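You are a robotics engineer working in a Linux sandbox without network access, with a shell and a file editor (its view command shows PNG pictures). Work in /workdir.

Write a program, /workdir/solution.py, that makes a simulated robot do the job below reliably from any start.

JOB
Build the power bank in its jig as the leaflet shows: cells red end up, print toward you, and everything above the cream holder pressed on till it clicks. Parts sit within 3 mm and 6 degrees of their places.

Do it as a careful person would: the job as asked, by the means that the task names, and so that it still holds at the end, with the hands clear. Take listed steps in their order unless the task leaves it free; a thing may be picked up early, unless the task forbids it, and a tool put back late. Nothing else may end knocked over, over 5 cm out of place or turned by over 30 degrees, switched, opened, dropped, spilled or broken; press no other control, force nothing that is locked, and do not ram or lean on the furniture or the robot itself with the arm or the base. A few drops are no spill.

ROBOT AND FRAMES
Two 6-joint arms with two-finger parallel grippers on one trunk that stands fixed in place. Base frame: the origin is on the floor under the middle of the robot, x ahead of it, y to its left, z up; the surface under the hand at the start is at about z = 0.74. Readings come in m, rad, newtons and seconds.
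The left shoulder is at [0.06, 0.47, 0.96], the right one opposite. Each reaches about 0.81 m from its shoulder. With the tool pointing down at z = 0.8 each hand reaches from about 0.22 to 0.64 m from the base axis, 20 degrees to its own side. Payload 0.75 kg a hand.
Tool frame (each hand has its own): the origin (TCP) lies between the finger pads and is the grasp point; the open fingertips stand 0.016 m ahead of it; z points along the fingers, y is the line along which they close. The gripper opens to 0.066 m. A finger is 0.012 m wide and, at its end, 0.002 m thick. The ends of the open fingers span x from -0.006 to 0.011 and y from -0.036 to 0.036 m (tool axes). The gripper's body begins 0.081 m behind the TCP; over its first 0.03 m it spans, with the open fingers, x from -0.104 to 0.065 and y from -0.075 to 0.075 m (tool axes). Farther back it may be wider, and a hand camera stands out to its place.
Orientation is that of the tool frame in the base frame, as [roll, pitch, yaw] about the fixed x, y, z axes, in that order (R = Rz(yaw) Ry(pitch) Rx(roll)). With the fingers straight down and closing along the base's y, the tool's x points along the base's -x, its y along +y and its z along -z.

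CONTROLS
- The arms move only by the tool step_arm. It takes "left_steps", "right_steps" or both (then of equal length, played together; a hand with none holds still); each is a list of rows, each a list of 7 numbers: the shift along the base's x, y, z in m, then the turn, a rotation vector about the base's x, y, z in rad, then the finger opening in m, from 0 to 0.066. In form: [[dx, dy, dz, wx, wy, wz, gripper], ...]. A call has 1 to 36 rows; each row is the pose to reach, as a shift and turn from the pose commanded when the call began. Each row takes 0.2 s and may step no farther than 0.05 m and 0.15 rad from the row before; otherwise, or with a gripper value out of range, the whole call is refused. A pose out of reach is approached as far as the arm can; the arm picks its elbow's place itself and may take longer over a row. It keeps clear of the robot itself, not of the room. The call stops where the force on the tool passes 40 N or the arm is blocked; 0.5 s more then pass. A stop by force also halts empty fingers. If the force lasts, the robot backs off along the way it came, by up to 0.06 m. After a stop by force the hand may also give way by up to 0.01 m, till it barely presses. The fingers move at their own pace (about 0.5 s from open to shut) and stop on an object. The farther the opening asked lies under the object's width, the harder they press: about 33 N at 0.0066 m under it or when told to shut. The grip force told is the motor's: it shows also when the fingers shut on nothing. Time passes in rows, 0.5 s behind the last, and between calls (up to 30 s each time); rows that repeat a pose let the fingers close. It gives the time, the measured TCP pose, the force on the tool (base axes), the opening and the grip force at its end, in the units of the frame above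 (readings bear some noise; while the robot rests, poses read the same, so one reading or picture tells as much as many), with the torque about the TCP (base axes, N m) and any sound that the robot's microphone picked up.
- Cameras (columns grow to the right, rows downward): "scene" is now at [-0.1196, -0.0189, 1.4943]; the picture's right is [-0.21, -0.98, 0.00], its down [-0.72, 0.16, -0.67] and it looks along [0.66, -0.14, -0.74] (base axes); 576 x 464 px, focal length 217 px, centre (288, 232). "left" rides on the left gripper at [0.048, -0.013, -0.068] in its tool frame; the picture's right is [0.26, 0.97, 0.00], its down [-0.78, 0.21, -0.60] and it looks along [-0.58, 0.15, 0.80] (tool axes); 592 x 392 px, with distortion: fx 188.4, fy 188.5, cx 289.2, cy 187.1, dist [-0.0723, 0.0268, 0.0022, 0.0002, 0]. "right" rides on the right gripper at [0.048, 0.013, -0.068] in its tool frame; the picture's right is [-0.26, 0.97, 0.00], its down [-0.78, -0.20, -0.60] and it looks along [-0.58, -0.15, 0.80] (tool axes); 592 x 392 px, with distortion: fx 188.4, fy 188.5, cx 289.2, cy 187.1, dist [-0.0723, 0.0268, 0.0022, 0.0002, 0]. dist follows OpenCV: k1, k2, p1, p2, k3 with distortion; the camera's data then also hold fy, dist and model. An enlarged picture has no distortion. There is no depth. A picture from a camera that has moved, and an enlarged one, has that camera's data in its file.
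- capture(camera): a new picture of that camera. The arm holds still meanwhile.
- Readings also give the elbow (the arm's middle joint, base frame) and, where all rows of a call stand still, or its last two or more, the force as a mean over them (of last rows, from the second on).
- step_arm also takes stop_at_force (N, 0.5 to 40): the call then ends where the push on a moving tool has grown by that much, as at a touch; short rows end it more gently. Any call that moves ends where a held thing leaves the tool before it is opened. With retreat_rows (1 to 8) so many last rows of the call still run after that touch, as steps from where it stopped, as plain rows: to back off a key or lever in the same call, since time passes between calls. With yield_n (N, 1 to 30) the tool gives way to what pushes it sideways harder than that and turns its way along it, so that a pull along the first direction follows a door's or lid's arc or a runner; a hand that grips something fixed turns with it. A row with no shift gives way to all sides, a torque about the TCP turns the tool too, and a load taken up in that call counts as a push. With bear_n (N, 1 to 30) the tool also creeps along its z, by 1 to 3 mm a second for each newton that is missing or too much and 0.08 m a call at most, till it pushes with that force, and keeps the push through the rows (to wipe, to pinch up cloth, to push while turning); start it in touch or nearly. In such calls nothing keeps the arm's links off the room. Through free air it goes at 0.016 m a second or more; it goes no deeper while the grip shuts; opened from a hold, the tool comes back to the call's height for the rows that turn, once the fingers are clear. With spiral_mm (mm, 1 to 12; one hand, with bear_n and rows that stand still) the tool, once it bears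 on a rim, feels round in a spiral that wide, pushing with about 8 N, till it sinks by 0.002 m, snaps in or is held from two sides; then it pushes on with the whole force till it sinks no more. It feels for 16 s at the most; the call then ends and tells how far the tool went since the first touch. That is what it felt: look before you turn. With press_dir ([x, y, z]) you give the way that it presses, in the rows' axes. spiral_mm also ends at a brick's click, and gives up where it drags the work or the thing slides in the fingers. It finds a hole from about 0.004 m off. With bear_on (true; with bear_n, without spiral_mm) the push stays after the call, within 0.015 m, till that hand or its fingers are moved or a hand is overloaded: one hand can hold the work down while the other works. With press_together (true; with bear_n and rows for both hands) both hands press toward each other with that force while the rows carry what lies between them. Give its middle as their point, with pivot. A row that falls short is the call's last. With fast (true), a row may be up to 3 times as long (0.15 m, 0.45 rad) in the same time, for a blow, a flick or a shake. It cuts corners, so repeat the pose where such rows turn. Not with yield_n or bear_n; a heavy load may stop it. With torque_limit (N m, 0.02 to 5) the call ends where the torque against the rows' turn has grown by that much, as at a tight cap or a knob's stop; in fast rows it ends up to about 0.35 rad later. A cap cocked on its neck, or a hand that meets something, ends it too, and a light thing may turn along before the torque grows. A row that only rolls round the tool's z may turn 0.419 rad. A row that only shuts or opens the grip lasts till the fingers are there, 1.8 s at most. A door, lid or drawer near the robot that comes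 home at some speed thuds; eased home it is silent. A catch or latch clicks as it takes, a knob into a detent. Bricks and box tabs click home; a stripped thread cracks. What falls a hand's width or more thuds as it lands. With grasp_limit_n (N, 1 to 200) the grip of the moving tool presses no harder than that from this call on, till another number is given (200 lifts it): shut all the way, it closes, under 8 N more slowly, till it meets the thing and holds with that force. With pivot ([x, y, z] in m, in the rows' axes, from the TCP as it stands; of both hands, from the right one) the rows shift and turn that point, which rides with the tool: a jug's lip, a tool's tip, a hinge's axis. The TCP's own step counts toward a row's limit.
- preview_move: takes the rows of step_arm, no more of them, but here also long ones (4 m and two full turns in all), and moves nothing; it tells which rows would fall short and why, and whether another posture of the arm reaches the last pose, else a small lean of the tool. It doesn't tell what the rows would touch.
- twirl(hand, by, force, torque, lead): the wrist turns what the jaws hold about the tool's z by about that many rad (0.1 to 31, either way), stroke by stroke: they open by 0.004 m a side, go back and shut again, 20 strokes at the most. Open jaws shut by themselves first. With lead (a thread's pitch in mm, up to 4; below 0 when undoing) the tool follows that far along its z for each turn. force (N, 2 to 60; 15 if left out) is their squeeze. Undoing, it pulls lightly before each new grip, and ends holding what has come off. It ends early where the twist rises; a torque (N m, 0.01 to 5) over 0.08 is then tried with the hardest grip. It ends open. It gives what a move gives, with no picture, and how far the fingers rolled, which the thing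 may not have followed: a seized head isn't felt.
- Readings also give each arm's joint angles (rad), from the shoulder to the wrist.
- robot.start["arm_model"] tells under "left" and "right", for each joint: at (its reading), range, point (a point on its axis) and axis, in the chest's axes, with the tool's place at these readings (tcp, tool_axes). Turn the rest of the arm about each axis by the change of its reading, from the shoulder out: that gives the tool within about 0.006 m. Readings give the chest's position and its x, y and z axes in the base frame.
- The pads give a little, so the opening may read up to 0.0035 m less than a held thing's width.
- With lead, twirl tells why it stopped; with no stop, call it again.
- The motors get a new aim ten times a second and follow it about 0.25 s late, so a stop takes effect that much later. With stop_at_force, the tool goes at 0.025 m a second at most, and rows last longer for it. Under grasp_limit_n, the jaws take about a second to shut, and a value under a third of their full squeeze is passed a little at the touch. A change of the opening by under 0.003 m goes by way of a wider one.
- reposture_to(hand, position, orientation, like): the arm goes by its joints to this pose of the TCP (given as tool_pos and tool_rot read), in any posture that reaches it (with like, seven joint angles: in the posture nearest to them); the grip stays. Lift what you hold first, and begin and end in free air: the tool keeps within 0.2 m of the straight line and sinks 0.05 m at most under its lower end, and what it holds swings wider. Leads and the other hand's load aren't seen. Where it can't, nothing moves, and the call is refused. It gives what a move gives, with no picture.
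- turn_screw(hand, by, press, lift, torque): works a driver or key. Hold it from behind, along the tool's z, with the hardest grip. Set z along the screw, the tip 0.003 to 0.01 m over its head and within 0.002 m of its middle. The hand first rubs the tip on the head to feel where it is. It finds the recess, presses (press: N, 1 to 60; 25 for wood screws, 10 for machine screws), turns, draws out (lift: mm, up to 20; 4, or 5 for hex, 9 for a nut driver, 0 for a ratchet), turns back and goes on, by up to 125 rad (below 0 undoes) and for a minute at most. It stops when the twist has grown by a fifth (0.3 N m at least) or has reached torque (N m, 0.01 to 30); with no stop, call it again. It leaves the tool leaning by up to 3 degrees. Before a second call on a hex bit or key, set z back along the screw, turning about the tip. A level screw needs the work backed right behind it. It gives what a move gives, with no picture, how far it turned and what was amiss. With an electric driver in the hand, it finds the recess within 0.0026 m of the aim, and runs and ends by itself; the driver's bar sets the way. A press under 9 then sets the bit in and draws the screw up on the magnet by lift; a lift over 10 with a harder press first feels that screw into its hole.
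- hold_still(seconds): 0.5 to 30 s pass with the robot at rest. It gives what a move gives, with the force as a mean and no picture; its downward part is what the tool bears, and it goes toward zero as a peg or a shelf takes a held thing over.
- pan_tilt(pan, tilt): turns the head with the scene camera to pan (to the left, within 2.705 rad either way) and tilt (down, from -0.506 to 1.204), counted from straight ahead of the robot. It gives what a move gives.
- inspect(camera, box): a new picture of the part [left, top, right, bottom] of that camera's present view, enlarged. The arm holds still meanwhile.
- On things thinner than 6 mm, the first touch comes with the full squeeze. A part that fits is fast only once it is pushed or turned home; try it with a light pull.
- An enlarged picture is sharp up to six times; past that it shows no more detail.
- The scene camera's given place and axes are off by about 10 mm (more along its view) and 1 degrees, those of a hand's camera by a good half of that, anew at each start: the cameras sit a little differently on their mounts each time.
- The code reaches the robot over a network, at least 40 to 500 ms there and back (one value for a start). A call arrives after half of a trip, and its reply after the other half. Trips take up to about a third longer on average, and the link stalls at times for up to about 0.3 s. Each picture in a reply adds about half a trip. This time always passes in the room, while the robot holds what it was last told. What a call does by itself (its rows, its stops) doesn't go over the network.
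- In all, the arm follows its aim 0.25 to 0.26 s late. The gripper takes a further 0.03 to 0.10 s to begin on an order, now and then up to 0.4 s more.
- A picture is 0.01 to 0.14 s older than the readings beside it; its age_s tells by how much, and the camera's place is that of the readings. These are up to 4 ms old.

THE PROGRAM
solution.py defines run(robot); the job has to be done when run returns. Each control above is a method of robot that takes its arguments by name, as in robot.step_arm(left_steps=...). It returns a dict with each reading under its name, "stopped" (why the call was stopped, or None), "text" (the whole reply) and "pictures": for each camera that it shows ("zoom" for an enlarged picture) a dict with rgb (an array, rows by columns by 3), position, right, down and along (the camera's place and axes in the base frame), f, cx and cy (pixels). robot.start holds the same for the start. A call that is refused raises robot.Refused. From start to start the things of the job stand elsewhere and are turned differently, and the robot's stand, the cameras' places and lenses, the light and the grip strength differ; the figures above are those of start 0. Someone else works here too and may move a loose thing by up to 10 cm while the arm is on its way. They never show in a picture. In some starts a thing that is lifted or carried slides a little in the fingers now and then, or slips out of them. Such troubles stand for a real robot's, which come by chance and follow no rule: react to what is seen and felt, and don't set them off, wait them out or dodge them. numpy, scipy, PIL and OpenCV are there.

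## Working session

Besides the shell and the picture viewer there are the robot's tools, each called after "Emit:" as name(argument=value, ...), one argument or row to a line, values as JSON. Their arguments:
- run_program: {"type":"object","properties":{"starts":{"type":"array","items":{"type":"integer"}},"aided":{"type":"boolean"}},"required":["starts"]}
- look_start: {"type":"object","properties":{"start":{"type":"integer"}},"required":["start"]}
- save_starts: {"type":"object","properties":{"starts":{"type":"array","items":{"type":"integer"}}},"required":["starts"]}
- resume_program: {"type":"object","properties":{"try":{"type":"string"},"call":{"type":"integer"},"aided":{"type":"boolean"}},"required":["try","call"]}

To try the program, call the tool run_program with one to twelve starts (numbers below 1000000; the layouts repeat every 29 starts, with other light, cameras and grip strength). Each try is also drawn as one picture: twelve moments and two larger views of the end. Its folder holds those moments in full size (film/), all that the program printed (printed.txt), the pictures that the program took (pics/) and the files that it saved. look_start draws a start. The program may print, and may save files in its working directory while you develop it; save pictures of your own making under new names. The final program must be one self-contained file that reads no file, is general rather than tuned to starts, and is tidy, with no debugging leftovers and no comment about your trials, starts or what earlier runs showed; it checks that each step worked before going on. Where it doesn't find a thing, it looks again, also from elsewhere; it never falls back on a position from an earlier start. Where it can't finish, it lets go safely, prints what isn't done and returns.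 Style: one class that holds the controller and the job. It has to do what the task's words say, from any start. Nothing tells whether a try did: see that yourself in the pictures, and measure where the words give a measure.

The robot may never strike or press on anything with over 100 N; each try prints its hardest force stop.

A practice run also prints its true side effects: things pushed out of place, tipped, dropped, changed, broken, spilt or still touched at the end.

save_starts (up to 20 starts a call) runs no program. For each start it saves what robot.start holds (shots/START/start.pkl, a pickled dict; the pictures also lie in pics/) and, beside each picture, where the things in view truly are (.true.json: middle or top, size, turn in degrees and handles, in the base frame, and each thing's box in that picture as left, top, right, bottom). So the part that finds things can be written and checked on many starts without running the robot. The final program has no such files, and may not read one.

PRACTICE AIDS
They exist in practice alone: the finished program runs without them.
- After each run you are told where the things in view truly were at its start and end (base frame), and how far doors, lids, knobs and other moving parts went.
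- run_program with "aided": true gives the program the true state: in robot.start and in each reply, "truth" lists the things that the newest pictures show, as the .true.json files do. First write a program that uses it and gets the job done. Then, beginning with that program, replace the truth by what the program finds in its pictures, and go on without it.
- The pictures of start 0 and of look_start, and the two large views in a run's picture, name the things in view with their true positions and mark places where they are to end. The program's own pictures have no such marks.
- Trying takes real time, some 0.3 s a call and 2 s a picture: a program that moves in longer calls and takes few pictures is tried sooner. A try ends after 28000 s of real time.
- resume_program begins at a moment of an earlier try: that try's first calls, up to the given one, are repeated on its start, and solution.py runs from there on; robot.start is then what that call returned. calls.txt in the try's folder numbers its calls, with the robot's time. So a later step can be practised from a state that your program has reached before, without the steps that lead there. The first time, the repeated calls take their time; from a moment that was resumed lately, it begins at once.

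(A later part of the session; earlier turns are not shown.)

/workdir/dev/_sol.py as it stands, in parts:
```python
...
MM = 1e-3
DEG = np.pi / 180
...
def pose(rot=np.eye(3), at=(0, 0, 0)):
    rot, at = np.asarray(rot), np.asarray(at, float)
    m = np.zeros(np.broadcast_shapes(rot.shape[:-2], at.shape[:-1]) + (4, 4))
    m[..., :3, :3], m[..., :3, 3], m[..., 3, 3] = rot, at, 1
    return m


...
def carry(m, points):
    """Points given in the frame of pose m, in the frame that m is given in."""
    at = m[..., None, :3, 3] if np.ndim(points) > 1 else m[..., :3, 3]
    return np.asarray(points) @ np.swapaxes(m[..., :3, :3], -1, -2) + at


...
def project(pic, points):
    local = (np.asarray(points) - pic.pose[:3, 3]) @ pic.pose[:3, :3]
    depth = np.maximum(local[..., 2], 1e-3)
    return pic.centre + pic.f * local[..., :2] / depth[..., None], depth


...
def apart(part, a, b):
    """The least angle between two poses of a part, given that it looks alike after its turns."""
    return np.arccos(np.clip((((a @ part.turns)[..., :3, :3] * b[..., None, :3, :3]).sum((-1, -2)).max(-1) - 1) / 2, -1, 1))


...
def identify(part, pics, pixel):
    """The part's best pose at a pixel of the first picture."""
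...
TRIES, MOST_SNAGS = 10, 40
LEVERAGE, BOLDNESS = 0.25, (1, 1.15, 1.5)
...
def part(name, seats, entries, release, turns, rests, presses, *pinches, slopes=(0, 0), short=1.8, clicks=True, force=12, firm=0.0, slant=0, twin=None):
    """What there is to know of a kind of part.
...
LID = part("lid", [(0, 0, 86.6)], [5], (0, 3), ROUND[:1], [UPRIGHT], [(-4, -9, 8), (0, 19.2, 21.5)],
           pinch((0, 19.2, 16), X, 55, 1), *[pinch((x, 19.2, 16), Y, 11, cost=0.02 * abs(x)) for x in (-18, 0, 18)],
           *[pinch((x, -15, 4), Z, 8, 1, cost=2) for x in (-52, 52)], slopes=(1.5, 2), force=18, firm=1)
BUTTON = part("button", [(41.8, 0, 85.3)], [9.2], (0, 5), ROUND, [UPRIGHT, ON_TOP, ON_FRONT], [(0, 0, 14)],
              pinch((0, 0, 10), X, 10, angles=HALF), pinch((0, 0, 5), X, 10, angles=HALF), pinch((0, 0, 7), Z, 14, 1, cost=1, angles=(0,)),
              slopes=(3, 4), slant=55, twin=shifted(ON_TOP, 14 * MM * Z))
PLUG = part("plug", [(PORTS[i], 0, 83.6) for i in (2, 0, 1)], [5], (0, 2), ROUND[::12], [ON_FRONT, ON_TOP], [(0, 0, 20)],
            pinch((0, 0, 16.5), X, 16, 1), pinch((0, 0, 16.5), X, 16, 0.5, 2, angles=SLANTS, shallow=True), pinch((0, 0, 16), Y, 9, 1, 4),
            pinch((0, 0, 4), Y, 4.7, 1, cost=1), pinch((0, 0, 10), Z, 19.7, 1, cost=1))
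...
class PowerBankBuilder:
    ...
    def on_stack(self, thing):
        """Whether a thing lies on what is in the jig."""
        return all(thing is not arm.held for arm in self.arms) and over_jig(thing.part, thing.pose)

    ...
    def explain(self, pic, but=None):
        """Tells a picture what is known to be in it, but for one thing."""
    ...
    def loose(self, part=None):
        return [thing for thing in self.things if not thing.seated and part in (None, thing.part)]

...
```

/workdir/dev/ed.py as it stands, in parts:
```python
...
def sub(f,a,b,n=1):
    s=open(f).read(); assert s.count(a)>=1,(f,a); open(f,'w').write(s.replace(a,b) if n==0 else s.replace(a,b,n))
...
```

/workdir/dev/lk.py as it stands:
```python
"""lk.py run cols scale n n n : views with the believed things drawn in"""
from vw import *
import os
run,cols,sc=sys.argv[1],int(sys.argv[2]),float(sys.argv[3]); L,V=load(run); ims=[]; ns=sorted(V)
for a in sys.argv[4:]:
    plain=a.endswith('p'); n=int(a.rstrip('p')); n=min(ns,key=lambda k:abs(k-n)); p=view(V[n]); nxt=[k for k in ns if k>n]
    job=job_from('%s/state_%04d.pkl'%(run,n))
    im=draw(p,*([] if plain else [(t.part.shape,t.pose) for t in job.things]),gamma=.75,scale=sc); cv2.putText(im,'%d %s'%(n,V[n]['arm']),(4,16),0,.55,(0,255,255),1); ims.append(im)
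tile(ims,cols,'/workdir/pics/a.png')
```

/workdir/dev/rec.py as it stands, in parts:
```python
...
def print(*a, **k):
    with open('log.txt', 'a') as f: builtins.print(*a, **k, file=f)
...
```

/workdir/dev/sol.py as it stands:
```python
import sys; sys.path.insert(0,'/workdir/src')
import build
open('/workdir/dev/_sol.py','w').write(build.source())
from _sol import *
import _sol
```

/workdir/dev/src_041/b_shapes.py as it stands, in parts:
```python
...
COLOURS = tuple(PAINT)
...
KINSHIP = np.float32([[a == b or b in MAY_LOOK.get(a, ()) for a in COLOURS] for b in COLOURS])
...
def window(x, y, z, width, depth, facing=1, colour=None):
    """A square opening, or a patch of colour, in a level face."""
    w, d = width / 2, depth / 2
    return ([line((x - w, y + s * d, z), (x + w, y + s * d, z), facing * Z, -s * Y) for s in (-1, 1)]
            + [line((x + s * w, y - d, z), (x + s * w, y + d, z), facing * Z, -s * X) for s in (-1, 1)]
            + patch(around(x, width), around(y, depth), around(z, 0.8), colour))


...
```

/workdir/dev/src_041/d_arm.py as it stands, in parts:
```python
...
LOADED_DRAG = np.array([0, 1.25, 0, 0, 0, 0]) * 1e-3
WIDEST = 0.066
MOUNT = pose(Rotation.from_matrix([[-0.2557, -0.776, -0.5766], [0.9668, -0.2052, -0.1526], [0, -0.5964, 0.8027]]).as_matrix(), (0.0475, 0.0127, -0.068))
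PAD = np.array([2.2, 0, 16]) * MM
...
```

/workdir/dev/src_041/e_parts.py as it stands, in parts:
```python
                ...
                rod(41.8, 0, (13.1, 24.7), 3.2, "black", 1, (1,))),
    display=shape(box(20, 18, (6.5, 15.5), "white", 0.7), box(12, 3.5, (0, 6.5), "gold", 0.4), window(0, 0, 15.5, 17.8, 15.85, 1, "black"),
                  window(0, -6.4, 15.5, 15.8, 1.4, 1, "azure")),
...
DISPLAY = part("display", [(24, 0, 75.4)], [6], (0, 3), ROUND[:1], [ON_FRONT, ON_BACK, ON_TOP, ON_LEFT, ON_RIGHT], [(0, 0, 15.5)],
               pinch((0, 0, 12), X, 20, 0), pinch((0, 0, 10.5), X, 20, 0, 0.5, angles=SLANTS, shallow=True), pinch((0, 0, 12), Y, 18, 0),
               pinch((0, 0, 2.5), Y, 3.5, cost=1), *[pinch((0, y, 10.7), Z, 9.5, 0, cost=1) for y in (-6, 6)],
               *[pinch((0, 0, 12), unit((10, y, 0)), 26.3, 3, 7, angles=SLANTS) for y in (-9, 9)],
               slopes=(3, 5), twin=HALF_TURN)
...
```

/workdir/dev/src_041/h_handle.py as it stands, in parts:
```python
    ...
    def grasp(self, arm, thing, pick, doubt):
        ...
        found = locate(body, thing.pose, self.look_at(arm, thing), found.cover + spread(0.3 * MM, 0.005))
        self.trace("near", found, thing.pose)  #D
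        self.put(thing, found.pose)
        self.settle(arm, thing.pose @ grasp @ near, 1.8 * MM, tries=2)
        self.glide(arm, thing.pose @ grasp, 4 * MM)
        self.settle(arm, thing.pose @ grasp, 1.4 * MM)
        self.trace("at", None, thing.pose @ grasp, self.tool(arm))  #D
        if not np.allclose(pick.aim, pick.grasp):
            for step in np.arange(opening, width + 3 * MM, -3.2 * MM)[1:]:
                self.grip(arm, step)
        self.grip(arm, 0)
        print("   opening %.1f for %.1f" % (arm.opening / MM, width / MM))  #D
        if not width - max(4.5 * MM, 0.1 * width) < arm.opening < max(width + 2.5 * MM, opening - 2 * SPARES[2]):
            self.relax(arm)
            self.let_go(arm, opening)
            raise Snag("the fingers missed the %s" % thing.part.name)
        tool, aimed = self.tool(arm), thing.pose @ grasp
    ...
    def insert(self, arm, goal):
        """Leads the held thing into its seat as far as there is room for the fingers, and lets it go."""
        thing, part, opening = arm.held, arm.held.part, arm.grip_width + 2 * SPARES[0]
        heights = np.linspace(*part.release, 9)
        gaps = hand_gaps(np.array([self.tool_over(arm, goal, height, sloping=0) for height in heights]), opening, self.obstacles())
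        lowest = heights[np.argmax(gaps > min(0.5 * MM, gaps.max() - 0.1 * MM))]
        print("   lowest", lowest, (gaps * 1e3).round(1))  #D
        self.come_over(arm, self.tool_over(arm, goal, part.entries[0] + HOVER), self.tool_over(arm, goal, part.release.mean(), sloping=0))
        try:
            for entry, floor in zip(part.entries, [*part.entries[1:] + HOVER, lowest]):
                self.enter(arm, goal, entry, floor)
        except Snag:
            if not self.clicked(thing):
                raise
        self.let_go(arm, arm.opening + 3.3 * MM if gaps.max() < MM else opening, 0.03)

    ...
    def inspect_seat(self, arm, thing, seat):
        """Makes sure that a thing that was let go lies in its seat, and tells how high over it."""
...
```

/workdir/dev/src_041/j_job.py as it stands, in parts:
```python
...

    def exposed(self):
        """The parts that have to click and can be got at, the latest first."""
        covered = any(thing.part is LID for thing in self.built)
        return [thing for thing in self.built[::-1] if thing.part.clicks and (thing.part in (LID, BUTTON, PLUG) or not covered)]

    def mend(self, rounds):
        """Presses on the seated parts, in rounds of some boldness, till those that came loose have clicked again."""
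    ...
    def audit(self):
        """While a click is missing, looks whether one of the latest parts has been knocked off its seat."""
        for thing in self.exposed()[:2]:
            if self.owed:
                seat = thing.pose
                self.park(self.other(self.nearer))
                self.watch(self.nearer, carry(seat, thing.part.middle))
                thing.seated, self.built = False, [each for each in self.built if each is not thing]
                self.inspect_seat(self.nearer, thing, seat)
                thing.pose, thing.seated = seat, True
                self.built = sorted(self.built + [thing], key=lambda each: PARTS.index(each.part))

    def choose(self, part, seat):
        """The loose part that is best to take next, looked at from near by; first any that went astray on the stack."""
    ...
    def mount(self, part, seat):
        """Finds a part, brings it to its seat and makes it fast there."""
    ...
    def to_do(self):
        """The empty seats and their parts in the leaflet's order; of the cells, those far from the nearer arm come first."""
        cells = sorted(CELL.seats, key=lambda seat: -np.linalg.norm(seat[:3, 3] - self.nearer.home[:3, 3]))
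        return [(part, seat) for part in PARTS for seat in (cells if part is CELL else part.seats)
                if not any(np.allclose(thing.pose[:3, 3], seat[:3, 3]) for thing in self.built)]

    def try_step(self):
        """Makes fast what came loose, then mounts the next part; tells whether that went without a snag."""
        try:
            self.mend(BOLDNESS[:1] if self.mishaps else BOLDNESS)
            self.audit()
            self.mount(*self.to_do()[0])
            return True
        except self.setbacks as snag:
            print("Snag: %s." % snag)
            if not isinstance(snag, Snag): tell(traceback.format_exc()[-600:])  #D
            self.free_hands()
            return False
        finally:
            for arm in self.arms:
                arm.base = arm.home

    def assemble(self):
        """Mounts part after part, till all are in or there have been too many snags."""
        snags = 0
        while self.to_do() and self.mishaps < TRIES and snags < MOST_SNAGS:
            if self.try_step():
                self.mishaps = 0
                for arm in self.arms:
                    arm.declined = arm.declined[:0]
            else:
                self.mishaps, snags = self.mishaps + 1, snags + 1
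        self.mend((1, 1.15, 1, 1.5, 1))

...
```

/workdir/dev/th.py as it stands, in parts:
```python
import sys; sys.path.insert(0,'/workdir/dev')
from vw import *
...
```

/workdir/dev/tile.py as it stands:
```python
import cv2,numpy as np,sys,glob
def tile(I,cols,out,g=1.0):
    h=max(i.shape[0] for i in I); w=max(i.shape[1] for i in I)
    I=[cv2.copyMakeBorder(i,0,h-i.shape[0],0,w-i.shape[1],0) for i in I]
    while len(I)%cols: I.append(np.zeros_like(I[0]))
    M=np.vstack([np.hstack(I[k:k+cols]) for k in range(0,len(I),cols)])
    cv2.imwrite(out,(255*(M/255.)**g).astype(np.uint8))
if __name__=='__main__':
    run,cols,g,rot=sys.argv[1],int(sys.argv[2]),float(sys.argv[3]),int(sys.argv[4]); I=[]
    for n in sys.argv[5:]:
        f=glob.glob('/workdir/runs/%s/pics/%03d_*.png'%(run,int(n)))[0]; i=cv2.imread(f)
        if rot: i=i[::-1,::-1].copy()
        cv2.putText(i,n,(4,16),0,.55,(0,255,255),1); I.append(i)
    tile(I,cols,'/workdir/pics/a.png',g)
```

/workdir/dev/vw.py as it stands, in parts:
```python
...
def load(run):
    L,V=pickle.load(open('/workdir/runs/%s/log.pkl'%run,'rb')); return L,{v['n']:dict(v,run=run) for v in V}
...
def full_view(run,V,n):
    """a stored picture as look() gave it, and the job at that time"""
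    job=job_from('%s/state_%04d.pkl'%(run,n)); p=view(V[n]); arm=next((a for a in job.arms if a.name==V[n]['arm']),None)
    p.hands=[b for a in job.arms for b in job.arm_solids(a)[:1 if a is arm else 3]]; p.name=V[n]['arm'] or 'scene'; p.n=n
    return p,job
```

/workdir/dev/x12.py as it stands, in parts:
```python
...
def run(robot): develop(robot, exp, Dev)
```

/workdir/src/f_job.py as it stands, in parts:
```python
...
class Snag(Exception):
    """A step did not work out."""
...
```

```bash
cd /workdir; rm -rf runs/043_* runs/044_* runs/045_*; cat > /tmp/e.py <<'E'
import sys; sys.path.insert(0,'/workdir/dev')
from ed import *
sub('d_arm.py','WIDEST = 0.066\n','''# The fingers' widest opening, and the least change of it that they make without a detour.
WIDEST, NOTCH = 0.066, 4.4 * MM
''')
sub('h_handle.py','np.arange(opening, width + 3 * MM, -3.2 * MM)[1:]','np.arange(opening, width + 2.5 * MM, -NOTCH)[1:]')
sub('h_handle.py','arm.opening + 3.3 * MM if gaps.max() < MM','arm.opening + NOTCH if gaps.max() < MM')
sub('j_job.py','''        for thing in self.exposed()[:2]:''','''        for thing in self.exposed()[:3]:''')
sub('j_job.py','''                self.inspect_seat(self.nearer, thing, seat)
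                thing.pose, thing.seated = seat, True
''','''                self.inspect_seat(self.nearer, thing, seat)
                if thing.part is PLUG and apart(PLUG, thing.pose, seat) > 6 * DEG:
                    raise Snag("a plug has been knocked askew")
                thing.pose, thing.seated = seat, True
''')
sub('j_job.py','''            self.mend(BOLDNESS[:1] if self.mishaps else BOLDNESS)
            self.audit()
            self.mount(*self.to_do()[0])
            return True
''','''            self.mend(BOLDNESS[:1])
            self.audit()
            if not self.mishaps and not (self.covered() and self.to_do()):
                self.mend(BOLDNESS[1:])
            if self.to_do():
                self.mount(*self.to_do()[0])
            elif self.owed:
                raise Snag("a click is missing")
            return True
''')
sub('j_job.py','''    def exposed(self):
        """The parts that have to click and can be got at, the latest first."""
        covered = any(thing.part is LID for thing in self.built)
        return [thing for thing in self.built[::-1] if thing.part.clicks and (thing.part in (LID, BUTTON, PLUG) or not covered)]
''','''    def covered(self):
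        return any(thing.part is LID for thing in self.built)

    def exposed(self):
        """The parts that have to click and can be got at, the latest first."""
        return [thing for thing in self.built[::-1] if thing.part.clicks and (thing.part in (LID, BUTTON, PLUG) or not self.covered())]
''')
sub('j_job.py','while self.to_do() and self.mishaps < TRIES and snags < MOST_SNAGS:','while self.mishaps < (TRIES if self.to_do() else 3 * bool(self.owed)) and snags < MOST_SNAGS:')
sub('j_job.py','self.mend((1, 1.15, 1, 1.5, 1))','self.mend((1.5, 1))')
sub('j_job.py','"""Mounts part after part, till all are in or there have been too many snags."""','"""Mounts part after part, till all are in and fast or there have been too many snags."""')
E
cd dev; ./py /tmp/e.py; cat ../src/i_survey.py; grep -n "def apart" -A6 ../src/*.py; grep -n "owed" ../src/f_job.py
```

```text
    # ------------------------------------------------------------ finding the parts

    def balance(self, pic):
        """Learns a camera's colour cast from the mat in a picture."""
        points = np.insert(np.mgrid[-0.39:0.39:0.01, -0.2:0.1:0.01].reshape(2, -1).T, 2, 0, axis=1)
        pixels = project(pic, points)[0]
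        seen = in_view(pic, pixels)
        seen[seen] = ~hidden(points[seen], pic.pose[:3, 3], np.vstack([pic.blockers, placed((FIXTURES, EYE)).planes]))
        if seen.any():
            self.mat_colours[pic.name] = np.vstack([self.mat_colours.get(pic.name, np.zeros((0, 3))), lookup(pic.smooth, pixels[seen])])

    def explain(self, pic, but=None):
        """Tells a picture what is known to be in it, but for one thing."""
        known = self.lying(but) + [(BASE, EYE)]
        pic.gain = np.float32(MAT_COLOUR / np.median(self.mat_colours.get(pic.name, [MAT_COLOUR]), axis=0))
        pic.blockers = placed(*pic.hands, *known, (FIXTURES, EYE), (PLATFORM, self.room)).planes
        pic.stack, pic.cover = placed((self.stack(), EYE)), about(spread(1.5 * MM, 0.003), EYE, -0.1 * Y)
        pic.expected[:] = 0
        expect(pic, MAT, EYE)
        pic.expected |= np.uint16(2) * (cv2.erode(pic.expected, np.ones((13, 13))) == 0)
        for body, m in known + [(FIXTURES, EYE)]:
            expect(pic, body, m)
        for body, m in pic.hands + [(WALLS, EYE), (PLATFORM, self.room)]:
            expect(pic, body, m, True)
        return pic

    def overview(self):
        """Pictures of the whole table from the scene camera."""
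        for arm in self.arms:
            self.park(arm)
        return [self.look(None, box_corners((self.midline + x, -0.13, 0.01), (0.2, 0.27, 0.02))) for x in (-0.34, 0, 0.34)]

    def peer(self, points, facing=Z, but=None, sights=None):
        """A near picture of some points, if may be from the side that they face, by a hand that stays high over the table."""
        middle, options, sights = points.mean(0), [], points if sights is None else sights
        hiders, solids = placed(*self.lying(but), (BASE, EYE), (PLATFORM, self.room)).planes, self.obstacles()
        nearest = max(0.19, 1.1 * np.ptp(points, axis=0).max())
        for arm in self.arms:
            joints = np.vstack([self.vantages(arm, middle, nearest + more, (0, 65 * DEG), 700) for more in (0, 0.04, 0.09, 0.16)])
            tools = self.tool(arm, joints)
            eyes = (tools @ arm.eye)[:, :3, 3]
            costs = 12 * np.linalg.norm(eyes - middle, axis=1) - 5 * unit(eyes - middle) @ facing + 0.2 * np.abs(joints - arm.joints).sum(1)
            costs += 6 * np.mean([hidden(eyes, sight, hiders) for sight in sights[::len(sights) // 16 + 1]], 0)
            best = cheapest(np.where(carry(tools, SKIN[::4, :3])[..., 2].min(1) > 0.105, costs, np.inf), 60)
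            best = best[self.arm_gaps(arm, joints[best], solids) > 0.015] if len(best) else best
            options += [(costs[i], arm, joints[i]) for i in best]
        if not options:
            raise Snag("no camera gets near enough")
        _, arm, joints = min(options, key=lambda option: option[0])
        self.park(self.other(arm))
        self.travel(arm, joints, wary=True)
        return self.look(arm, points)

    def loose(self, part=None):
        return [thing for thing in self.things if not thing.seated and part in (None, thing.part)]

    def missing(self):
        return [part for part in PARTS if sum(thing.part is part for thing in self.things) < len(part.seats)]

    def forget(self, thing):
        self.things = [each for each in self.things if each is not thing]
        self.last_seen[thing.part.name] = thing.pose[:3, 3]

    def recognise(self, pics, more=()):
        """Looks in some pictures for the missing parts, with more pictures to bear them out.

        It adds those that it is sure of to the things, and tells the doubtful ones, the likeliest first."""
        grids, doubts, views = [], [], [self.explain(pic) for pic in (*pics, *more)]
        for pic in pics:
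            pixels = np.moveaxis(np.mgrid[1:pic.size[1] - 1:2, 1:pic.size[0] - 1:2][::-1], 0, -1).astype(float)
            spots = ray_to_level(pic, pixels, 0.01)
            near = ((spots[..., :2] > AREA[0]) & (spots[..., :2] < AREA[1])).all(-1)
            grids.append(Record(pic=pic, pixels=pixels, spots=spots, near=near, like=likeness(pic.smooth[1:-1:2, 1:-1:2] * pic.gain)))
        for colour in ("slate", "cream", "teal", "red", "green", "black", "orange", "white"):
            kinds, tried = [part for part in PARTS if part.colour == colour], []
            size = min(part.size.max() for part in kinds)
            least = np.inf if len(kinds) > 1 else 1.25
            while len(tried) < 3 + 4 * (least == np.inf) and any(part.colour == colour for part in self.missing()):
                strength, first, pixel, spot = max((blob(grid, colour, size, tried) for grid in grids), key=lambda seed: seed[0])
                if strength < 0.07:
                    break
                seeing = [first] + [pic for pic in views if pic is not first and in_view(pic, project(pic, spot)[0], -20)][:2]
                found = max((identify(part, seeing, pixel) for part in kinds), key=lambda each: each.score)
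                print("    ", first.name, colour, "%.2f" % strength, (spot * 1e3).round(), "%.2f" % found.score, found.part.name if found.score else "")  #D
                if found.score < least:
                    tried.append(spot)
                    doubts.append(found)
                    continue
                self.things.append(found)
                for pic in views:
                    expect(pic, found.part.shape, found.pose)
                    pic.blockers = np.vstack([pic.blockers, placed((found.part.shape, found.pose)).planes])
        return sorted((doubt for doubt in doubts if doubt.score > 0.5), key=lambda doubt: -doubt.score)

    def scrutinise(self, guess, scene):
        """What a guess turns out to be from near by, and the picture that shows it."""
        part, middle = guess.part, carry(guess.pose, guess.part.middle)
        frame, facing = box_corners(middle, part.size.max() / 2 + np.array([0.02, 0.02, 0])), unit(Z - 0.5 * unit(middle * [1, 1, 0] + 0.6 * Y))
        pic = self.peer(frame, facing, guess, carry(guess.pose, part.skin.points))
        views = [self.explain(each, guess) for each in [pic] + scene if in_view(each, project(each, middle)[0], 10)][:2]
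        options = [identify(kind, views, project(views[0], middle)[0]) for kind in PARTS if kind.colour == part.colour and views]
        options = [each for each in options if each.score > 0 and not self.doubles(each, guess)]
        return max([judge(part, guess.pose, views, spread(3 * MM, 0.06))] + options, key=lambda each: each.score), pic

    def doubles(self, guess, but):
        """Whether a guess is just another known thing of its kind."""
        part = guess.part
        return any(np.linalg.norm(carry(thing.pose, part.middle) - carry(guess.pose, part.middle)) < 0.7 * part.size.min()
                   for thing in self.things if thing.part is part and thing is not but)

    def clear_up(self, doubts, scene):
        """Takes a near look at doubtful things while parts of their colour are missing."""
        for guess in doubts:
            if any(part.colour == guess.part.colour for part in self.missing()) and self.is_vacant(guess):
                found = self.scrutinise(guess, scene)[0]
                print("   doubt", guess.part.name, "%.2f" % guess.score, (guess.pose[:3, 3] * 1e3).round(), found.part.name, "%.2f" % found.score)  #D
                if found.score > (1.1 if found.part.colour == "white" else 0.85) and self.is_vacant(found):
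                    self.things.append(found)

    def is_vacant(self, guess):
        """Whether no known thing lies where a guess has its middle."""
        return distances(carry(guess.pose, guess.part.middle), placed(*self.lying())) > 0.3 * min(guess.part.size.min(), 0.02)

    def check_things(self, pics):
        """Forgets the loose things that the pictures no longer show where they were."""
        for thing in self.loose():
            middle = carry(thing.pose, thing.part.middle)
            views = [self.explain(pic, thing) for pic in pics if in_view(pic, project(pic, middle)[0], 10)][:1]
            check = judge(thing.part, thing.pose, views, spread(MM, 0.02))
            if check.seen > 0.4 and check.score < 0.6 and not self.on_stack(thing):
                print("   gone", thing.part.name, "%.2f" % check.score)  #D
                self.forget(thing)

    def search_for(self, part, scene):
        """Goes over the table with the hands' cameras till a part is found, first where it was lost or may be hidden."""
        spots = np.insert(np.mgrid[-0.52:0.53:0.02, -0.44:0.15:0.02].reshape(2, -1).T, 2, 0.005, axis=1)
        solids = placed(*self.lying(), (BASE, EYE), (FIXTURES, EYE))
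        spots = spots[distances(spots, solids) > 2 * MM]
        wanted = 1.0 + 20 * hidden(spots, scene[0].pose[:3, 3], self.explain(scene[0]).blockers)
        wanted *= 1 + 3 * (np.linalg.norm(spots - self.last_seen.get(part.name, Z), axis=1) < 0.13)
        near = np.abs(spots[:, None] - spots).max(2) < 0.105
        for _ in range(30):
            if self.loose(part) or not wanted.any():
                break
            best = ((near @ wanted) * (wanted > 0)).argmax()
            group = near[best] & (wanted >= wanted[near[best]].max())
            try:
                pic = self.peer(np.vstack([spots[group] + side * 0.02 for side in (-X - Y, X + Y)]), sights=spots[group])
                self.clear_up([guess for guess in self.recognise([pic], scene) if guess.part.colour == part.colour], scene)
                wanted[in_view(pic, project(pic, spots)[0], 10) & ~hidden(spots, pic.pose[:3, 3], pic.blockers) & near[best]] = 0
            except Snag:
                wanted[group] = 0
            wanted[best] = 0
            wanted[group] //= 4

    def survey(self, part):
        """Brings the knowledge of the loose things up to date, and searches hard for a part that is needed now."""
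        for looks_left in (2, 1, 0):
            scene = self.overview()
            self.check_things(scene)
            if not looks_left or not self.missing() or len(self.things) >= self.most_found and self.loose(part):
                break
            self.clear_up(self.recognise(scene), scene)
        self.search_for(part, scene)
        self.most_found = len(self.things)
        return scene

    def examine(self, thing, scene):
        """Makes sure from near by how a thing lies."""
        part, middle = thing.part, carry(thing.pose, thing.part.middle)
        found, pic = self.scrutinise(thing, scene)
        print("   examined", part.name, "%.2f" % found.score, (offset(thing.pose, found.pose) * 1e3).round(1), "tilt %.0f" % (np.arccos(found.pose[2, 2]) / DEG))  #D
        if found.score < (0.55 if self.on_stack(thing) else 0.75) or found.part is not part:
            self.forget(thing)
            raise Snag("the %s is not where it was" % part.name)
        alike = [found.pose] if part.twin is None else [found.pose, found.pose @ part.twin]
        thing.pose, thing.votes = min(alike, key=lambda m: apart(part, m, thing.pose)), 0
        told = self.face(thing, pic)
        if part is SHELL:
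            outward = unit(middle - self.arms[int(middle[0] < self.midline)].base[:3, 3])
            for m in sorted((thing.pose, thing.pose @ HALF_TURN), key=lambda m: -m[:3, 1] @ outward):
                with suppress(Snag):
                    told = told or self.face(thing, self.explain(self.peer(carry(m, box_corners((0, -0.038, 0.05), (0.04, 0, 0.025))), -m[:3, 1], thing), thing))

    def face(self, thing, pic):
        """Lets a picture vote between a thing's pose and its twin of the same outline; tells whether it had a say."""
        part = thing.part
        vote = 0 if part.twin is None else np.sign(marked(part, thing.pose, pic) - marked(part, thing.pose @ part.twin, pic))
        if part.twin is not None: print("   vote", part.name, vote, thing.votes, pic.n)  #D
        thing.votes = min(thing.votes + vote, 2)
        if vote < 0 and thing.votes <= 0:
            self.put(thing, thing.pose @ part.twin)
            thing.votes = 1
        return vote != 0
../src/c_zcolour.py:96:def apart(part, a, b):
../src/c_zcolour.py-97-    """The least angle between two poses of a part, given that it looks alike after its turns."""
../src/c_zcolour.py-98-    return np.arccos(np.clip((((a @ part.turns)[..., :3, :3] * b[..., None, :3, :3]).sum((-1, -2)).max(-1) - 1) / 2, -1, 1))
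../src/c_zcolour.py-99-
../src/c_zcolour.py-100-
../src/c_zcolour.py-101-def blob(grid, colour, size, tried):
../src/c_zcolour.py-102-    """The strongest patch of a colour and size in a picture's grid, away from the places already tried."""
42:    def owed(self):
47:        """Takes in a reply's readings; counts the parts that are fast, and how often one came loose while a click was owed."""
50:        self.popped = self.popped + heard.count("pop") if self.owed else 0
```

```bash
cd /workdir; cat src/c_zcolour.py; grep -n "PAINT" -B2 -A14 src/b_shapes.py | head -60
```

```text
# ---------------------------------------------------------------- colours

def likeness(rgb):
    """How likely each paint is to look like these white-balanced colours."""
    logs = np.log(rgb + 8)[..., None, :]
    tint, light = logs[..., ::2] - logs[..., 1:2], logs.mean(-1)
    pale, full, width, dark, bright = PAINTS[:, :2], PAINTS[:, 2:4], *PAINTS[:, 4:].T
    length = np.linalg.norm(full - pale, axis=1)
    along = np.clip(((tint - pale) * (full - pale)).sum(-1) / length ** 2, 0, 1)
    off = np.square(tint - pale - along[..., None] * (full - pale)).sum(-1) / width ** 2 + np.square((light - np.clip(light, dark, bright)) / 0.1)
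    return (1 + off / 8) ** -5 / (2.5 * width * (length + 2.5 * width) * (bright - dark + 0.25))


def expect(pic, body, m, anything=False):
    """Marks the colours that a known shape gives to the picture."""
    extra = {each.colour for each in body.patches} - {None}
    for piece, corners in zip(body.solids, carry(m, body.corners)):
        depth = (corners - pic.pose[:3, 3]) @ pic.pose[:3, 2] - 0.01
        front, behind = corners[depth > 0], corners[depth <= 0]
        if len(front):
            share = depth[depth > 0, None] / (depth[depth > 0, None] - depth[depth <= 0])
            cuts = front[:, None] + share[..., None] * (behind - front[:, None])
            pixels = project(pic, np.vstack([front, cuts.reshape(-1, 3)]))[0]
            names = COLOURS if anything else {piece.colour} | extra
            names = set(names).union(*[MAY_LOOK.get(name, ()) for name in names])
            hull = cv2.convexHull(pixels.astype(np.int32))
            mask = cv2.polylines(cv2.fillConvexPoly(np.zeros_like(pic.expected), hull, 1), [hull], True, 1, 5)
            pic.expected |= mask * np.uint16(sum(1 << COLOURS.index(name) for name in names))


def evidence(pic, pixels, like=None):
    """For each paint, from 1 where a pixel shows it unexpectedly to below 0 where it shows the bare mat or table."""
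    like = likeness(lookup(pic.smooth, pixels) * pic.gain) if like is None else like
    col, row = np.moveaxis(np.clip(pixels.round().astype(int), 0, pic.size - 1), -1, 0)
    known = (pic.expected[row, col][..., None] >> np.arange(len(COLOURS), dtype=np.uint16)) & 1
    share = like * np.where(known, WONT, RARITY)
    share /= share.sum(-1, keepdims=True) + 0.15
    return (np.minimum((share * (1 - known)) @ KINSHIP, 1) - 0.6 * share[..., :2].sum(-1, keepdims=True)) * in_view(pic, pixels, 0)[..., None]


def showing(part, m, pic, blocked=True):
    """The pixels and colours of the part's surface in a picture, and the share of its usual size that each stands for."""
    skin, eye = part.skin, carry(inverse(m), pic.pose[:3, 3])
    facing = (unit(eye - skin.points) * skin.normals).sum(1)
    index = np.flatnonzero(facing > 0.1)
    index = index[~hidden(skin.points[index] + 0.2 * MM * skin.normals[index], eye, part.shape.inner)]
    if blocked:
        index = index[~hidden(carry(m, skin.points[index]), pic.pose[:3, 3], pic.blockers)]
    return project(pic, carry(m, skin.points[index]))[0], skin.colours[index], facing[index] * 4 / len(skin.points)


def agreement(part, m, pic):
    """How well the picture's colours bear out the part at this pose (about 1 at best), and how much of it is in view."""
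    pixels, colours, shares = showing(part, m, pic)
    if not len(shares):
        return 0.0, 0.0
    return float(evidence(pic, pixels)[np.arange(len(shares)), colours] @ shares), float(in_view(pic, pixels) @ shares)


def halo(part, m, pic):
    """The share of the picture just outside the part's outline that shows some bright thing not accounted for."""
    pixels, depth = project(pic, carry(m, part.points))
    hull = cv2.convexHull(pixels.astype(np.float32))[:, 0]
    ends = np.vstack([hull, hull[:1]])
    lengths = np.r_[0, np.cumsum(np.linalg.norm(np.diff(ends, axis=0), axis=1))]
    rim = np.transpose([np.interp(np.arange(60) / 60 * lengths[-1], lengths, column) for column in ends.T])
    outward = unit((np.roll(rim, -1, 0) - np.roll(rim, 1, 0))[:, ::-1] * [1, -1])
    return float(np.maximum(evidence(pic, rim + outward * (2 + 1.5 * MM * pic.f / depth.mean()))[:, BRIGHT].max(1), 0).mean())


def ground(points):
    """The height of the mat or the table under each point."""
    mat = MAT.corners[0, :, :2]
    return TABLE * ((points[..., :2] < mat.min(0)) | (points[..., :2] > mat.max(0))).any(-1)


def sunk(part, m):
    """How far a part at this pose would reach into the mat or the table."""
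    points = carry(m, part.points)
    return (ground(points) - points[:, 2]).max()


def over_jig(part, m):
    return (np.abs(carry(m, part.middle)[:2]) < BASE.size[:2] / 2 + 5 * MM).all()


def laid(part, attitudes, pic, pixels, deck):
    """The part lying in these attitudes with its middle at these pixels, on a deck of some height or else on the ground."""
    points = carry(attitudes, part.points) - carry(attitudes, part.middle)[:, None]
    middles = ray_to_level(pic, pixels, (deck or TABLE / 2) - points[..., 2].min(1))
    for _ in range(2):
        middles = ray_to_level(pic, pixels, ((deck or ground(middles[:, None] + points)) - points[..., 2]).max(1))
    return shifted(attitudes, middles - carry(attitudes, part.middle))


def apart(part, a, b):
    """The least angle between two poses of a part, given that it looks alike after its turns."""
    return np.arccos(np.clip((((a @ part.turns)[..., :3, :3] * b[..., None, :3, :3]).sum((-1, -2)).max(-1) - 1) / 2, -1, 1))


def blob(grid, colour, size, tried):
    """The strongest patch of a colour and size in a picture's grid, away from the places already tried."""
    pic = grid.pic
    sharp = pic.f / np.median(project(pic, grid.spots[::20, ::20])[1])
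    shown = np.maximum(evidence(pic, grid.pixels, grid.like)[..., COLOURS.index(colour)], 0) * grid.near
    blur = cv2.GaussianBlur(shown, (0, 0), 0.1 * size * sharp, borderType=cv2.BORDER_CONSTANT)
    for spot in tried:
        blur[np.linalg.norm(grid.spots - spot, axis=2) < 0.5 * size + 0.01] = 0
    at = np.unravel_index(blur.argmax(), blur.shape)
    return blur[at], pic, grid.pixels[at], grid.spots[at]


def guesses(part, pic, pixel, deck):
    """Poses of the part, all unlike, that fit the colours about a pixel best."""
    poses, most = laid(part, part.attitudes, pic, pixel, deck), 6 if pic.name == "scene" else 12
    step = part.size.max() / 24 * pic.f / project(pic, poses[0, :3, 3])[1]
    fine = np.moveaxis(np.mgrid[-62:62, -62:62][::-1], 0, -1) / 2 + 0.25
    maps = evidence(pic, pixel + step * fine).reshape(62, 2, 62, 2, -1).mean((1, 3))
    shifts = np.mgrid[-10:11, -10:11].reshape(2, -1).T
    scores, best = np.zeros(len(poses)), np.zeros((len(poses), 2))
    for i, m in enumerate(poses):
        pixels, colours, shares = showing(part, m, pic, False)
        col, row = np.clip(((pixels - pixel) / step + 31).astype(int), 10, 51).T
        table = shares @ maps.take(((row * 62 + col) * len(COLOURS) + colours)[:, None] + shifts @ [1, 62] * len(COLOURS))
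        scores[i], best[i] = table.max(), shifts[table.argmax()]
    poses, kept = laid(part, part.attitudes, pic, pixel + step * best, deck), []
    for i in np.argsort(-scores):
        if len(kept) < most and scores[i] > max(0.5 * scores.max(), 0.1) and (apart(part, poses[i], poses[kept]) > 20 * DEG).all():
            kept.append(i)
    return poses[kept]


def judge(part, m, pics, cover):
    """Fits a rough pose to some pictures in turn, and scores it by their edges and colours."""
    scores, weights = [0], [0.02]
    cover = about(cover, m, carry(m, part.middle))
    for pic in pics:
        found = locate(part.shape, m, pic, cover, 500)
        colour, seen = agreement(part, found.seems, pic)
        if seen > 0.15 and found.seen:
            weights.append(min(seen, 0.6) * (1 if pic.name == "scene" else 2))
            scores.append(found.match + colour / max(seen, 0.6) ** 0.5 - halo(part, found.seems, pic))
            if found.match > 0.4:
                m, cover = found.pose, found.cover + spread(0.3 * MM, 0.01)
                sight = pic.pose[:3, 3] - carry(m, part.middle)
                m = shifted(m, sight / sight[2] * max(sunk(part, m) - MM, 0))
    score = np.average(scores, weights=weights) - 0.3 * (part.name == "board" and m[2, 2] < 0)
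    return Record(part=part, pose=m, cover=cover, score=score, seen=sum(weights), votes=0, seated=False)


def identify(part, pics, pixel):
    """The part's best pose at a pixel of the first picture."""
    cover = spread([0.04 * part.size.max() + MM] * 2 + [3 * MM], [0.08, 0.08, 0.1])
    heights = np.arange(0.12, 0.02, -MM)
    decks = heights[distances(ray_to_level(pics[0], pixel, heights), pics[0].stack) < 0]
    options = [judge(part, m, pics, cover) for deck in (None, *decks[:1]) for m in guesses(part, pics[0], pixel, deck) if not deck or over_jig(part, m)]
    best = max(options, key=lambda option: option.score, default=Record(part=part, score=-np.inf))
    if options and len(part.turns) == 1:
        options.append(judge(part, best.pose @ HALF_TURN, pics, spread(MM, 0.03)))
    return max(options, key=lambda option: option.score, default=best)


def face_colours(pic, m, points, normals, least=0.6):
    """The colours at points of something at pose m, if the picture shows enough of them well."""
    points, eye = carry(m, points), pic.pose[:3, 3]
    pixels = project(pic, points)[0]
    seen = in_view(pic, pixels) & ((unit(eye - points) @ m[:3, :3] * normals).sum(1) > 0.3) & ~hidden(points, eye, pic.blockers)
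    return lookup(pic.smooth, pixels[seen]) + 8 if seen.mean() > least else None


def marked(part, m, pic):
    """1 if the cell's red end, the board's ports, the display's stripe or the shell's print show where pose m has them.

    -1 if they plainly do not, and 0 if the picture does not tell."""
    if part is BOARD:
        matches = [locate(part.shape, each, pic, spread(3 * MM, 0.04)).match for each in (m, m @ HALF_TURN)]
        return np.sign(matches[0] - matches[1]) if max(matches) > 0.6 and np.ptp(matches) > 0.15 else 0
    if part is CELL:
        colours = face_colours(pic, m, *RED_END, 0.12)
        return 0 if colours is None else np.sign(np.percentile(np.log(colours[:, 0] / colours[:, 1]), 85) - 0.25)
    if part is DISPLAY:
        both = [face_colours(pic, each, STRIPE, Z) for each in (m, m @ HALF_TURN)]
        blues = [np.median(np.log(colours[:, 2] / colours[:, 0])) for colours in both if colours is not None]
        return np.sign(blues[0] - blues[1]) if len(blues) == 2 and np.ptp(blues) > 0.25 else 0
    colours = face_colours(pic, m, PRINT, -Y) if part is SHELL else None
    if colours is None:
        return 0
    light = np.log(colours.mean(1))
    return np.sign(np.percentile(np.abs(light[3:] - light[:-3]), 85) - 0.1)
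7-# A paint's tint (log red / green, log blue / green) at its palest and its fullest, the tint's scatter,
8-# the least and the greatest log brightness, and how often it turns up unexpectedly.
9:PAINT = dict(mat=(-0.17, 0.09, -0.38, 0.24, 0.03, 4.15, 4.9, 0.03), table=(0.07, -0.19, 0.10, -0.27, 0.025, 4.45, 5.15, 0.03),
10-             grey=(0, -0.01, -0.05, 0.02, 0.025, 3.7, 4.7, 0.03), black=(0.02, -0.06, -0.04, 0.02, 0.025, 2.9, 4.5, 1),
11-             slate=(-0.10, 0.05, -0.26, 0.17, 0.03, 3.0, 4.4, 1), silver=(0.02, -0.06, -0.05, 0.03, 0.04, 4.0, 5.6, 0.3),
12-             white=(0.02, -0.06, -0.05, 0.03, 0.025, 4.7, 5.7, 1), cream=(0.02, -0.11, 0.04, -0.17, 0.02, 4.85, 5.5, 1),
13-             teal=(-0.22, -0.08, -0.78, -0.09, 0.045, 3.7, 5.0, 1), red=(0.3, -0.07, 1.1, -0.16, 0.055, 3.7, 5.0, 1),
14-             green=(-0.11, -0.1, -0.85, -0.47, 0.045, 3.5, 5.1, 1), orange=(0.35, -0.35, 0.75, -1.1, 0.07, 3.6, 5.1, 1),
15-             gold=(0.1, -0.4, 0.2, -0.9, 0.06, 4.0, 5.5, 0.3), azure=(-0.45, 0.3, -0.8, 0.5, 0.05, 4.4, 5.2, 0.3))
16:COLOURS = tuple(PAINT)
17:PAINTS, RARITY = np.float32(list(PAINT.values()))[:, :-1], np.float32(list(PAINT.values()))[:, -1]
18-WONT = np.float32([2, 1.2] + [5] * (len(COLOURS) - 2))
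19-MAT_COLOUR = np.float32([66, 90, 105])
20-MAY_LOOK = dict(silver=("white", "black", "grey", "cream"), white=("cream", "silver"), cream=("white",), black=("grey",), grey=("black", "silver"), slate=("black",))
21-BRIGHT = [name not in ("mat", "table", "grey", "black", "slate", "silver") for name in COLOURS]
22-KINSHIP = np.float32([[a == b or b in MAY_LOOK.get(a, ()) for a in COLOURS] for b in COLOURS])
23-
24-
25-def count(length, step):
26-    return max(2, int(round(length / step)))
27-
28-
29-def samples(points, tangent, n1, n2, radius=0.0, side=0.0):
30-    rows = np.zeros((len(points), 14))
31-    rows[:, 0:3], rows[:, 3:6], rows[:, 6:9], rows[:, 9:12] = np.asarray(points) * MM, tangent, n1, n2
```

```bash
cd /workdir/dev; cat vw.py | head -60; sed -n 1,14p ../runs/041_start33/log.txt | cut -c1-200;  grep -n "white" ../runs/041_start33/log.txt | head -20; ./py lk.py 041_start33 2 1.0 62p 62
```

```text
from sol import *
import pickle
from tile import tile
np.set_printoptions(linewidth=220,suppress=True,precision=2)
KIND={p.name:p for p in PARTS}
def load(run):
    L,V=pickle.load(open('/workdir/runs/%s/log.pkl'%run,'rb')); return L,{v['n']:dict(v,run=run) for v in V}
def view(v):
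    rgb=cv2.imread('/workdir/runs/%s/v%04d.png'%(v['run'],v['n']))[...,::-1]; m=v['pose']
    p=picture(dict(rgb=rgb,f=v['f'],cx=v['centre'][0],cy=v['centre'][1],right=m[:3,0],down=m[:3,1],along=m[:3,2],position=m[:3,3])); p.blockers=v['blockers']; return p
def draw(pic,*bodies,gamma=1.0,scale=1):
    im=(255*(pic.rgb[...,::-1]/255.)**gamma).astype(np.uint8); im=cv2.resize(im,None,fx=scale,fy=scale,interpolation=cv2.INTER_CUBIC)
    cols=[(0,255,255),(255,0,255),(0,255,0),(255,255,0),(0,128,255)]
    for k,(b,m) in enumerate(bodies):
        o=outline(b,m,pic)
        for p,n in zip(o.pixels,o.normals):
            t=np.array([n[1],-n[0]])*1.5; p=(p+.5)*scale-.5
            cv2.line(im,tuple(((p-t)*16).astype(int)),tuple(((p+t)*16).astype(int)),cols[k%5],1,cv2.LINE_AA,4)
    return im
def job_from(path):
    job=PowerBankBuilder.__new__(PowerBankBuilder); job.__dict__.update(pickle.load(open('/workdir/runs/'+path,'rb')))
    for t in job.things: t.part=KIND[t.part]
    return job
def full_view(run,V,n):
    """a stored picture as look() gave it, and the job at that time"""
    job=job_from('%s/state_%04d.pkl'%(run,n)); p=view(V[n]); arm=next((a for a in job.arms if a.name==V[n]['arm']),None)
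    p.hands=[b for a in job.arms for b in job.arm_solids(a)[:1 if a is arm else 3]]; p.name=V[n]['arm'] or 'scene'; p.n=n
    return p,job
0.69 [-0.071 -0.617 -0.748]
right 0.92
right 8 sightings 29
left 0.85
left 8 sightings 53
== cell [-39.  22.   4.] call 55 real 79 owed 0 try 0
     scene slate 0.63 [ 316. -136.   10.] -inf shell
     scene slate 0.45 [225.  36.  10.] 0.96 shell
     scene slate 0.34 [122. -10.  10.] 0.96 shell
     scene cream 0.51 [-328.  -12.   10.] 1.47 holder
     scene teal 0.46 [-202.  -53.   10.] 1.53 cell
     scene teal 0.41 [-314. -162.   10.] 1.45 cell
     scene teal 0.41 [-384.  -67.   10.] 1.42 cell
     scene teal 0.41 [-397. -155.   10.] 1.42 cell
25:     scene white 0.82 [ 50. -94.  10.] 1.43 plug
26:     scene white 0.78 [ 359. -327.   10.] 0.97 plug
27:     scene white 0.77 [ 196. -285.   10.] 1.29 plug
28:     scene white 0.59 [ 41. -67.  10.] 1.12 plug
29:     scene white 0.55 [182. -33.  10.] 0.57 plug
30:     scene white 0.49 [202. -28.  10.] 0.53 plug
31:     scene white 0.44 [ 203. -266.   10.] 1.34 plug
40:     scene white 0.78 [ 359. -327.   10.] 1.02 plug
41:     scene white 0.49 [182. -33.  10.] 0.00 
42:     scene white 0.43 [204. -26.  10.] 0.00 
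43:     scene white 0.29 [ 305. -167.   10.] 0.63 display
44:     scene white 0.27 [197. -47.  10.] 0.00 
45:     scene white 0.27 [204.  93.  10.] 0.00 
46:     scene white 0.26 [ 319. -152.   10.] 0.49 plug
459:     scene white 0.47 [182. -33.  10.] 0.00 
460:     scene white 0.42 [204. -26.  10.] 0.00 
461:     scene white 0.30 [ 305. -167.   10.] 0.63 display
462:     scene white 0.27 [204.  93.  10.] 0.00 
463:     scene white 0.26 [ 319. -152.   10.] 0.63 plug
464:     scene white 0.25 [197. -47.  10.] 0.00 
```

View /workdir/pics/a.png

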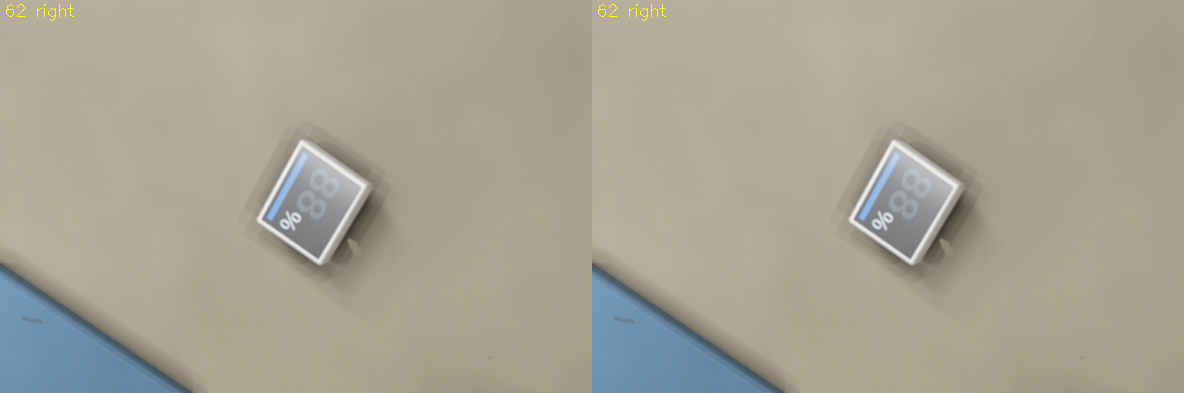

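```bash
cd /workdir/dev; cat sol.py; cat > /tmp/e.py <<'E'
import sys; sys.path.insert(0,'/workdir/dev')
from ed import *
sub('b_shapes.py','azure=(-0.45, 0.3, -0.8, 0.5, 0.05, 4.4, 5.2, 0.3))','azure=(-0.45, 0.3, -0.8, 0.5, 0.05, 4.4, 5.2, 0.3),\n             glass=(0.02, -0.06, -0.05, 0.03, 0.025, 4.2, 5.0, 0.01))')
sub('b_shapes.py','''MAY_LOOK = dict(silver=("white", "black", "grey", "cream"), white=("cream", "silver"), cream=("white",), black=("grey",), grey=("black", "silver"), slate=("black",))''',
'''MAY_LOOK = dict(silver=("white", "black", "grey", "cream"), white=("cream", "silver"), cream=("white",), black=("grey",), grey=("black", "silver"),
                slate=("black",), glass=("black", "grey", "silver", "white"))''')
sub('b_shapes.py','"slate", "silver") for name in COLOURS]','"slate", "silver", "glass") for name in COLOURS]')
sub('e_parts.py','window(0, 0, 15.5, 17.8, 15.85, 1, "black")','window(0, 0, 15.5, 17.8, 15.85, 1, "glass")')
E
./py /tmp/e.py; cat > wt.py <<'E'
"""white test: plug against display on stored near views"""
from vw import *
import sys, glob
from multiprocessing import Pool
W=float(sys.argv[1])
KINSHIP[COLOURS.index('white'),COLOURS.index('glass')]=W
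def one(run):
    L,V=load(run); out=[]; done=[]
    for n in sorted(V):
        if not V[n]['arm'] or n<55: continue
        try: p,job=full_view(run,V,n)
        except Exception: continue
        if any(a.held for a in job.arms) or p.f<300: continue
        ax=p.pose[:3,2]; eye=p.pose[:3,3]
        cands=[(t,carry(t.pose,t.part.middle)) for t in job.loose() if t.part.colour=='white']
        if run.endswith('t33') and n==62: cands=[(None,np.array([.198,-.2725,0]))]
        for t,m in cands:
            px,d=project(p,m)
            if d<0.16 or np.abs(px-p.size/2).max()>50 or t and job.on_stack(t): continue
            job.explain(p,t)
            r=[identify(k,[p],px) for k in (PLUG,DISPLAY)]
            out.append((run[4:],n,t.part.name if t else 'display!',round(r[0].score,2),round(r[1].score,2)))
    return out
rows=sum(Pool(8).map(one,[r.split('/')[-1] for r in sorted(glob.glob('/workdir/runs/041_*'))]),[])
for kind in ('plug','display'):
    sel=[r for r in rows if r[2].startswith(kind)]
    mar=[(r[3]-r[4])*(1 if kind=='plug' else -1) for r in sel]
    print(kind,len(sel),np.sort(mar).round(2)[:14],np.median(mar))
    for i in np.argsort(mar)[:4]: print('  ',sel[i])
print([r for r in rows if r[2]=='display!'])
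E
nproc; for w in 0 0.6 1; do time ./py wt.py $w; done 2>&1 | grep -v "^$\|user\|sys"
```

```text
import sys; sys.path.insert(0,'/workdir/src')
import build
open('/workdir/dev/_sol.py','w').write(build.source())
from _sol import *
import _sol
2
plug 50 [-0.32  0.17  0.23  0.26  0.27  0.3   0.35  0.35  0.39  0.4   0.41  0.43  0.43  0.44] nan
   ('start33', 1335, 'plug', np.float64(0.96), np.float64(1.28))
   ('start112', 377, 'plug', np.float64(0.89), np.float64(0.72))
   ('start167', 1165, 'plug', np.float64(1.34), np.float64(1.11))
   ('start167', 1106, 'plug', np.float64(1.39), np.float64(1.13))
display 13 [0.05 0.54 0.61 0.68 0.7  0.76 0.78 0.79 0.8  0.82 0.83 0.84 1.08] 0.7799999999999999
   ('start33', 62, 'display!', np.float64(1.35), np.float64(1.4))
   ('start119', 868, 'display', np.float64(1.03), np.float64(1.57))
   ('start86', 943, 'display', np.float64(0.76), np.float64(1.37))
   ('start112', 859, 'display', np.float64(1.08), np.float64(1.76))
[('start33', 62, 'display!', np.float64(1.35), np.float64(1.4))]
real	2m12.933s
plug 50 [-0.43  0.16  0.23  0.26  0.26  0.3   0.31  0.32  0.35  0.39  0.39  0.41  0.42  0.42] nan
   ('start33', 1335, 'plug', np.float64(0.96), np.float64(1.39))
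   ('start112', 377, 'plug', np.float64(0.89), np.float64(0.73))
   ('start167', 1165, 'plug', np.float64(1.34), np.float64(1.11))
   ('start119', 1100, 'plug', np.float64(1.31), np.float64(1.05))
display 13 [0.22 0.61 0.66 0.68 0.77 0.79 0.82 0.83 0.84 0.85 0.85 0.87 1.11] 0.8200000000000001
   ('start33', 62, 'display!', np.float64(1.35), np.float64(1.57))
   ('start86', 943, 'display', np.float64(0.76), np.float64(1.37))
   ('start119', 868, 'display', np.float64(1.03), np.float64(1.69))
   ('start112', 859, 'display', np.float64(1.08), np.float64(1.76))
[('start33', 62, 'display!', np.float64(1.35), np.float64(1.57))]
real	2m7.832s
plug 50 [-0.49  0.16  0.23  0.24  0.26  0.3   0.3   0.32  0.35  0.39  0.4   0.41  0.41  0.42] nan
   ('start33', 1335, 'plug', np.float64(0.96), np.float64(1.45))
   ('start112', 377, 'plug', np.float64(0.89), np.float64(0.73))
   ('start119', 1100, 'plug', np.float64(1.31), np.float64(1.08))
   ('start167', 1165, 'plug', np.float64(1.34), np.float64(1.1))
display 13 [0.42 0.61 0.68 0.74 0.81 0.81 0.84 0.84 0.86 0.87 0.89 0.89 1.12] 0.84
   ('start33', 62, 'display!', np.float64(1.35), np.float64(1.77))
   ('start86', 943, 'display', np.float64(0.76), np.float64(1.37))
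   ('start112', 859, 'display', np.float64(1.08), np.float64(1.76))
   ('start119', 868, 'display', np.float64(1.03), np.float64(1.77))
[('start33', 62, 'display!', np.float64(1.35), np.float64(1.77))]
real	1m58.044s
```

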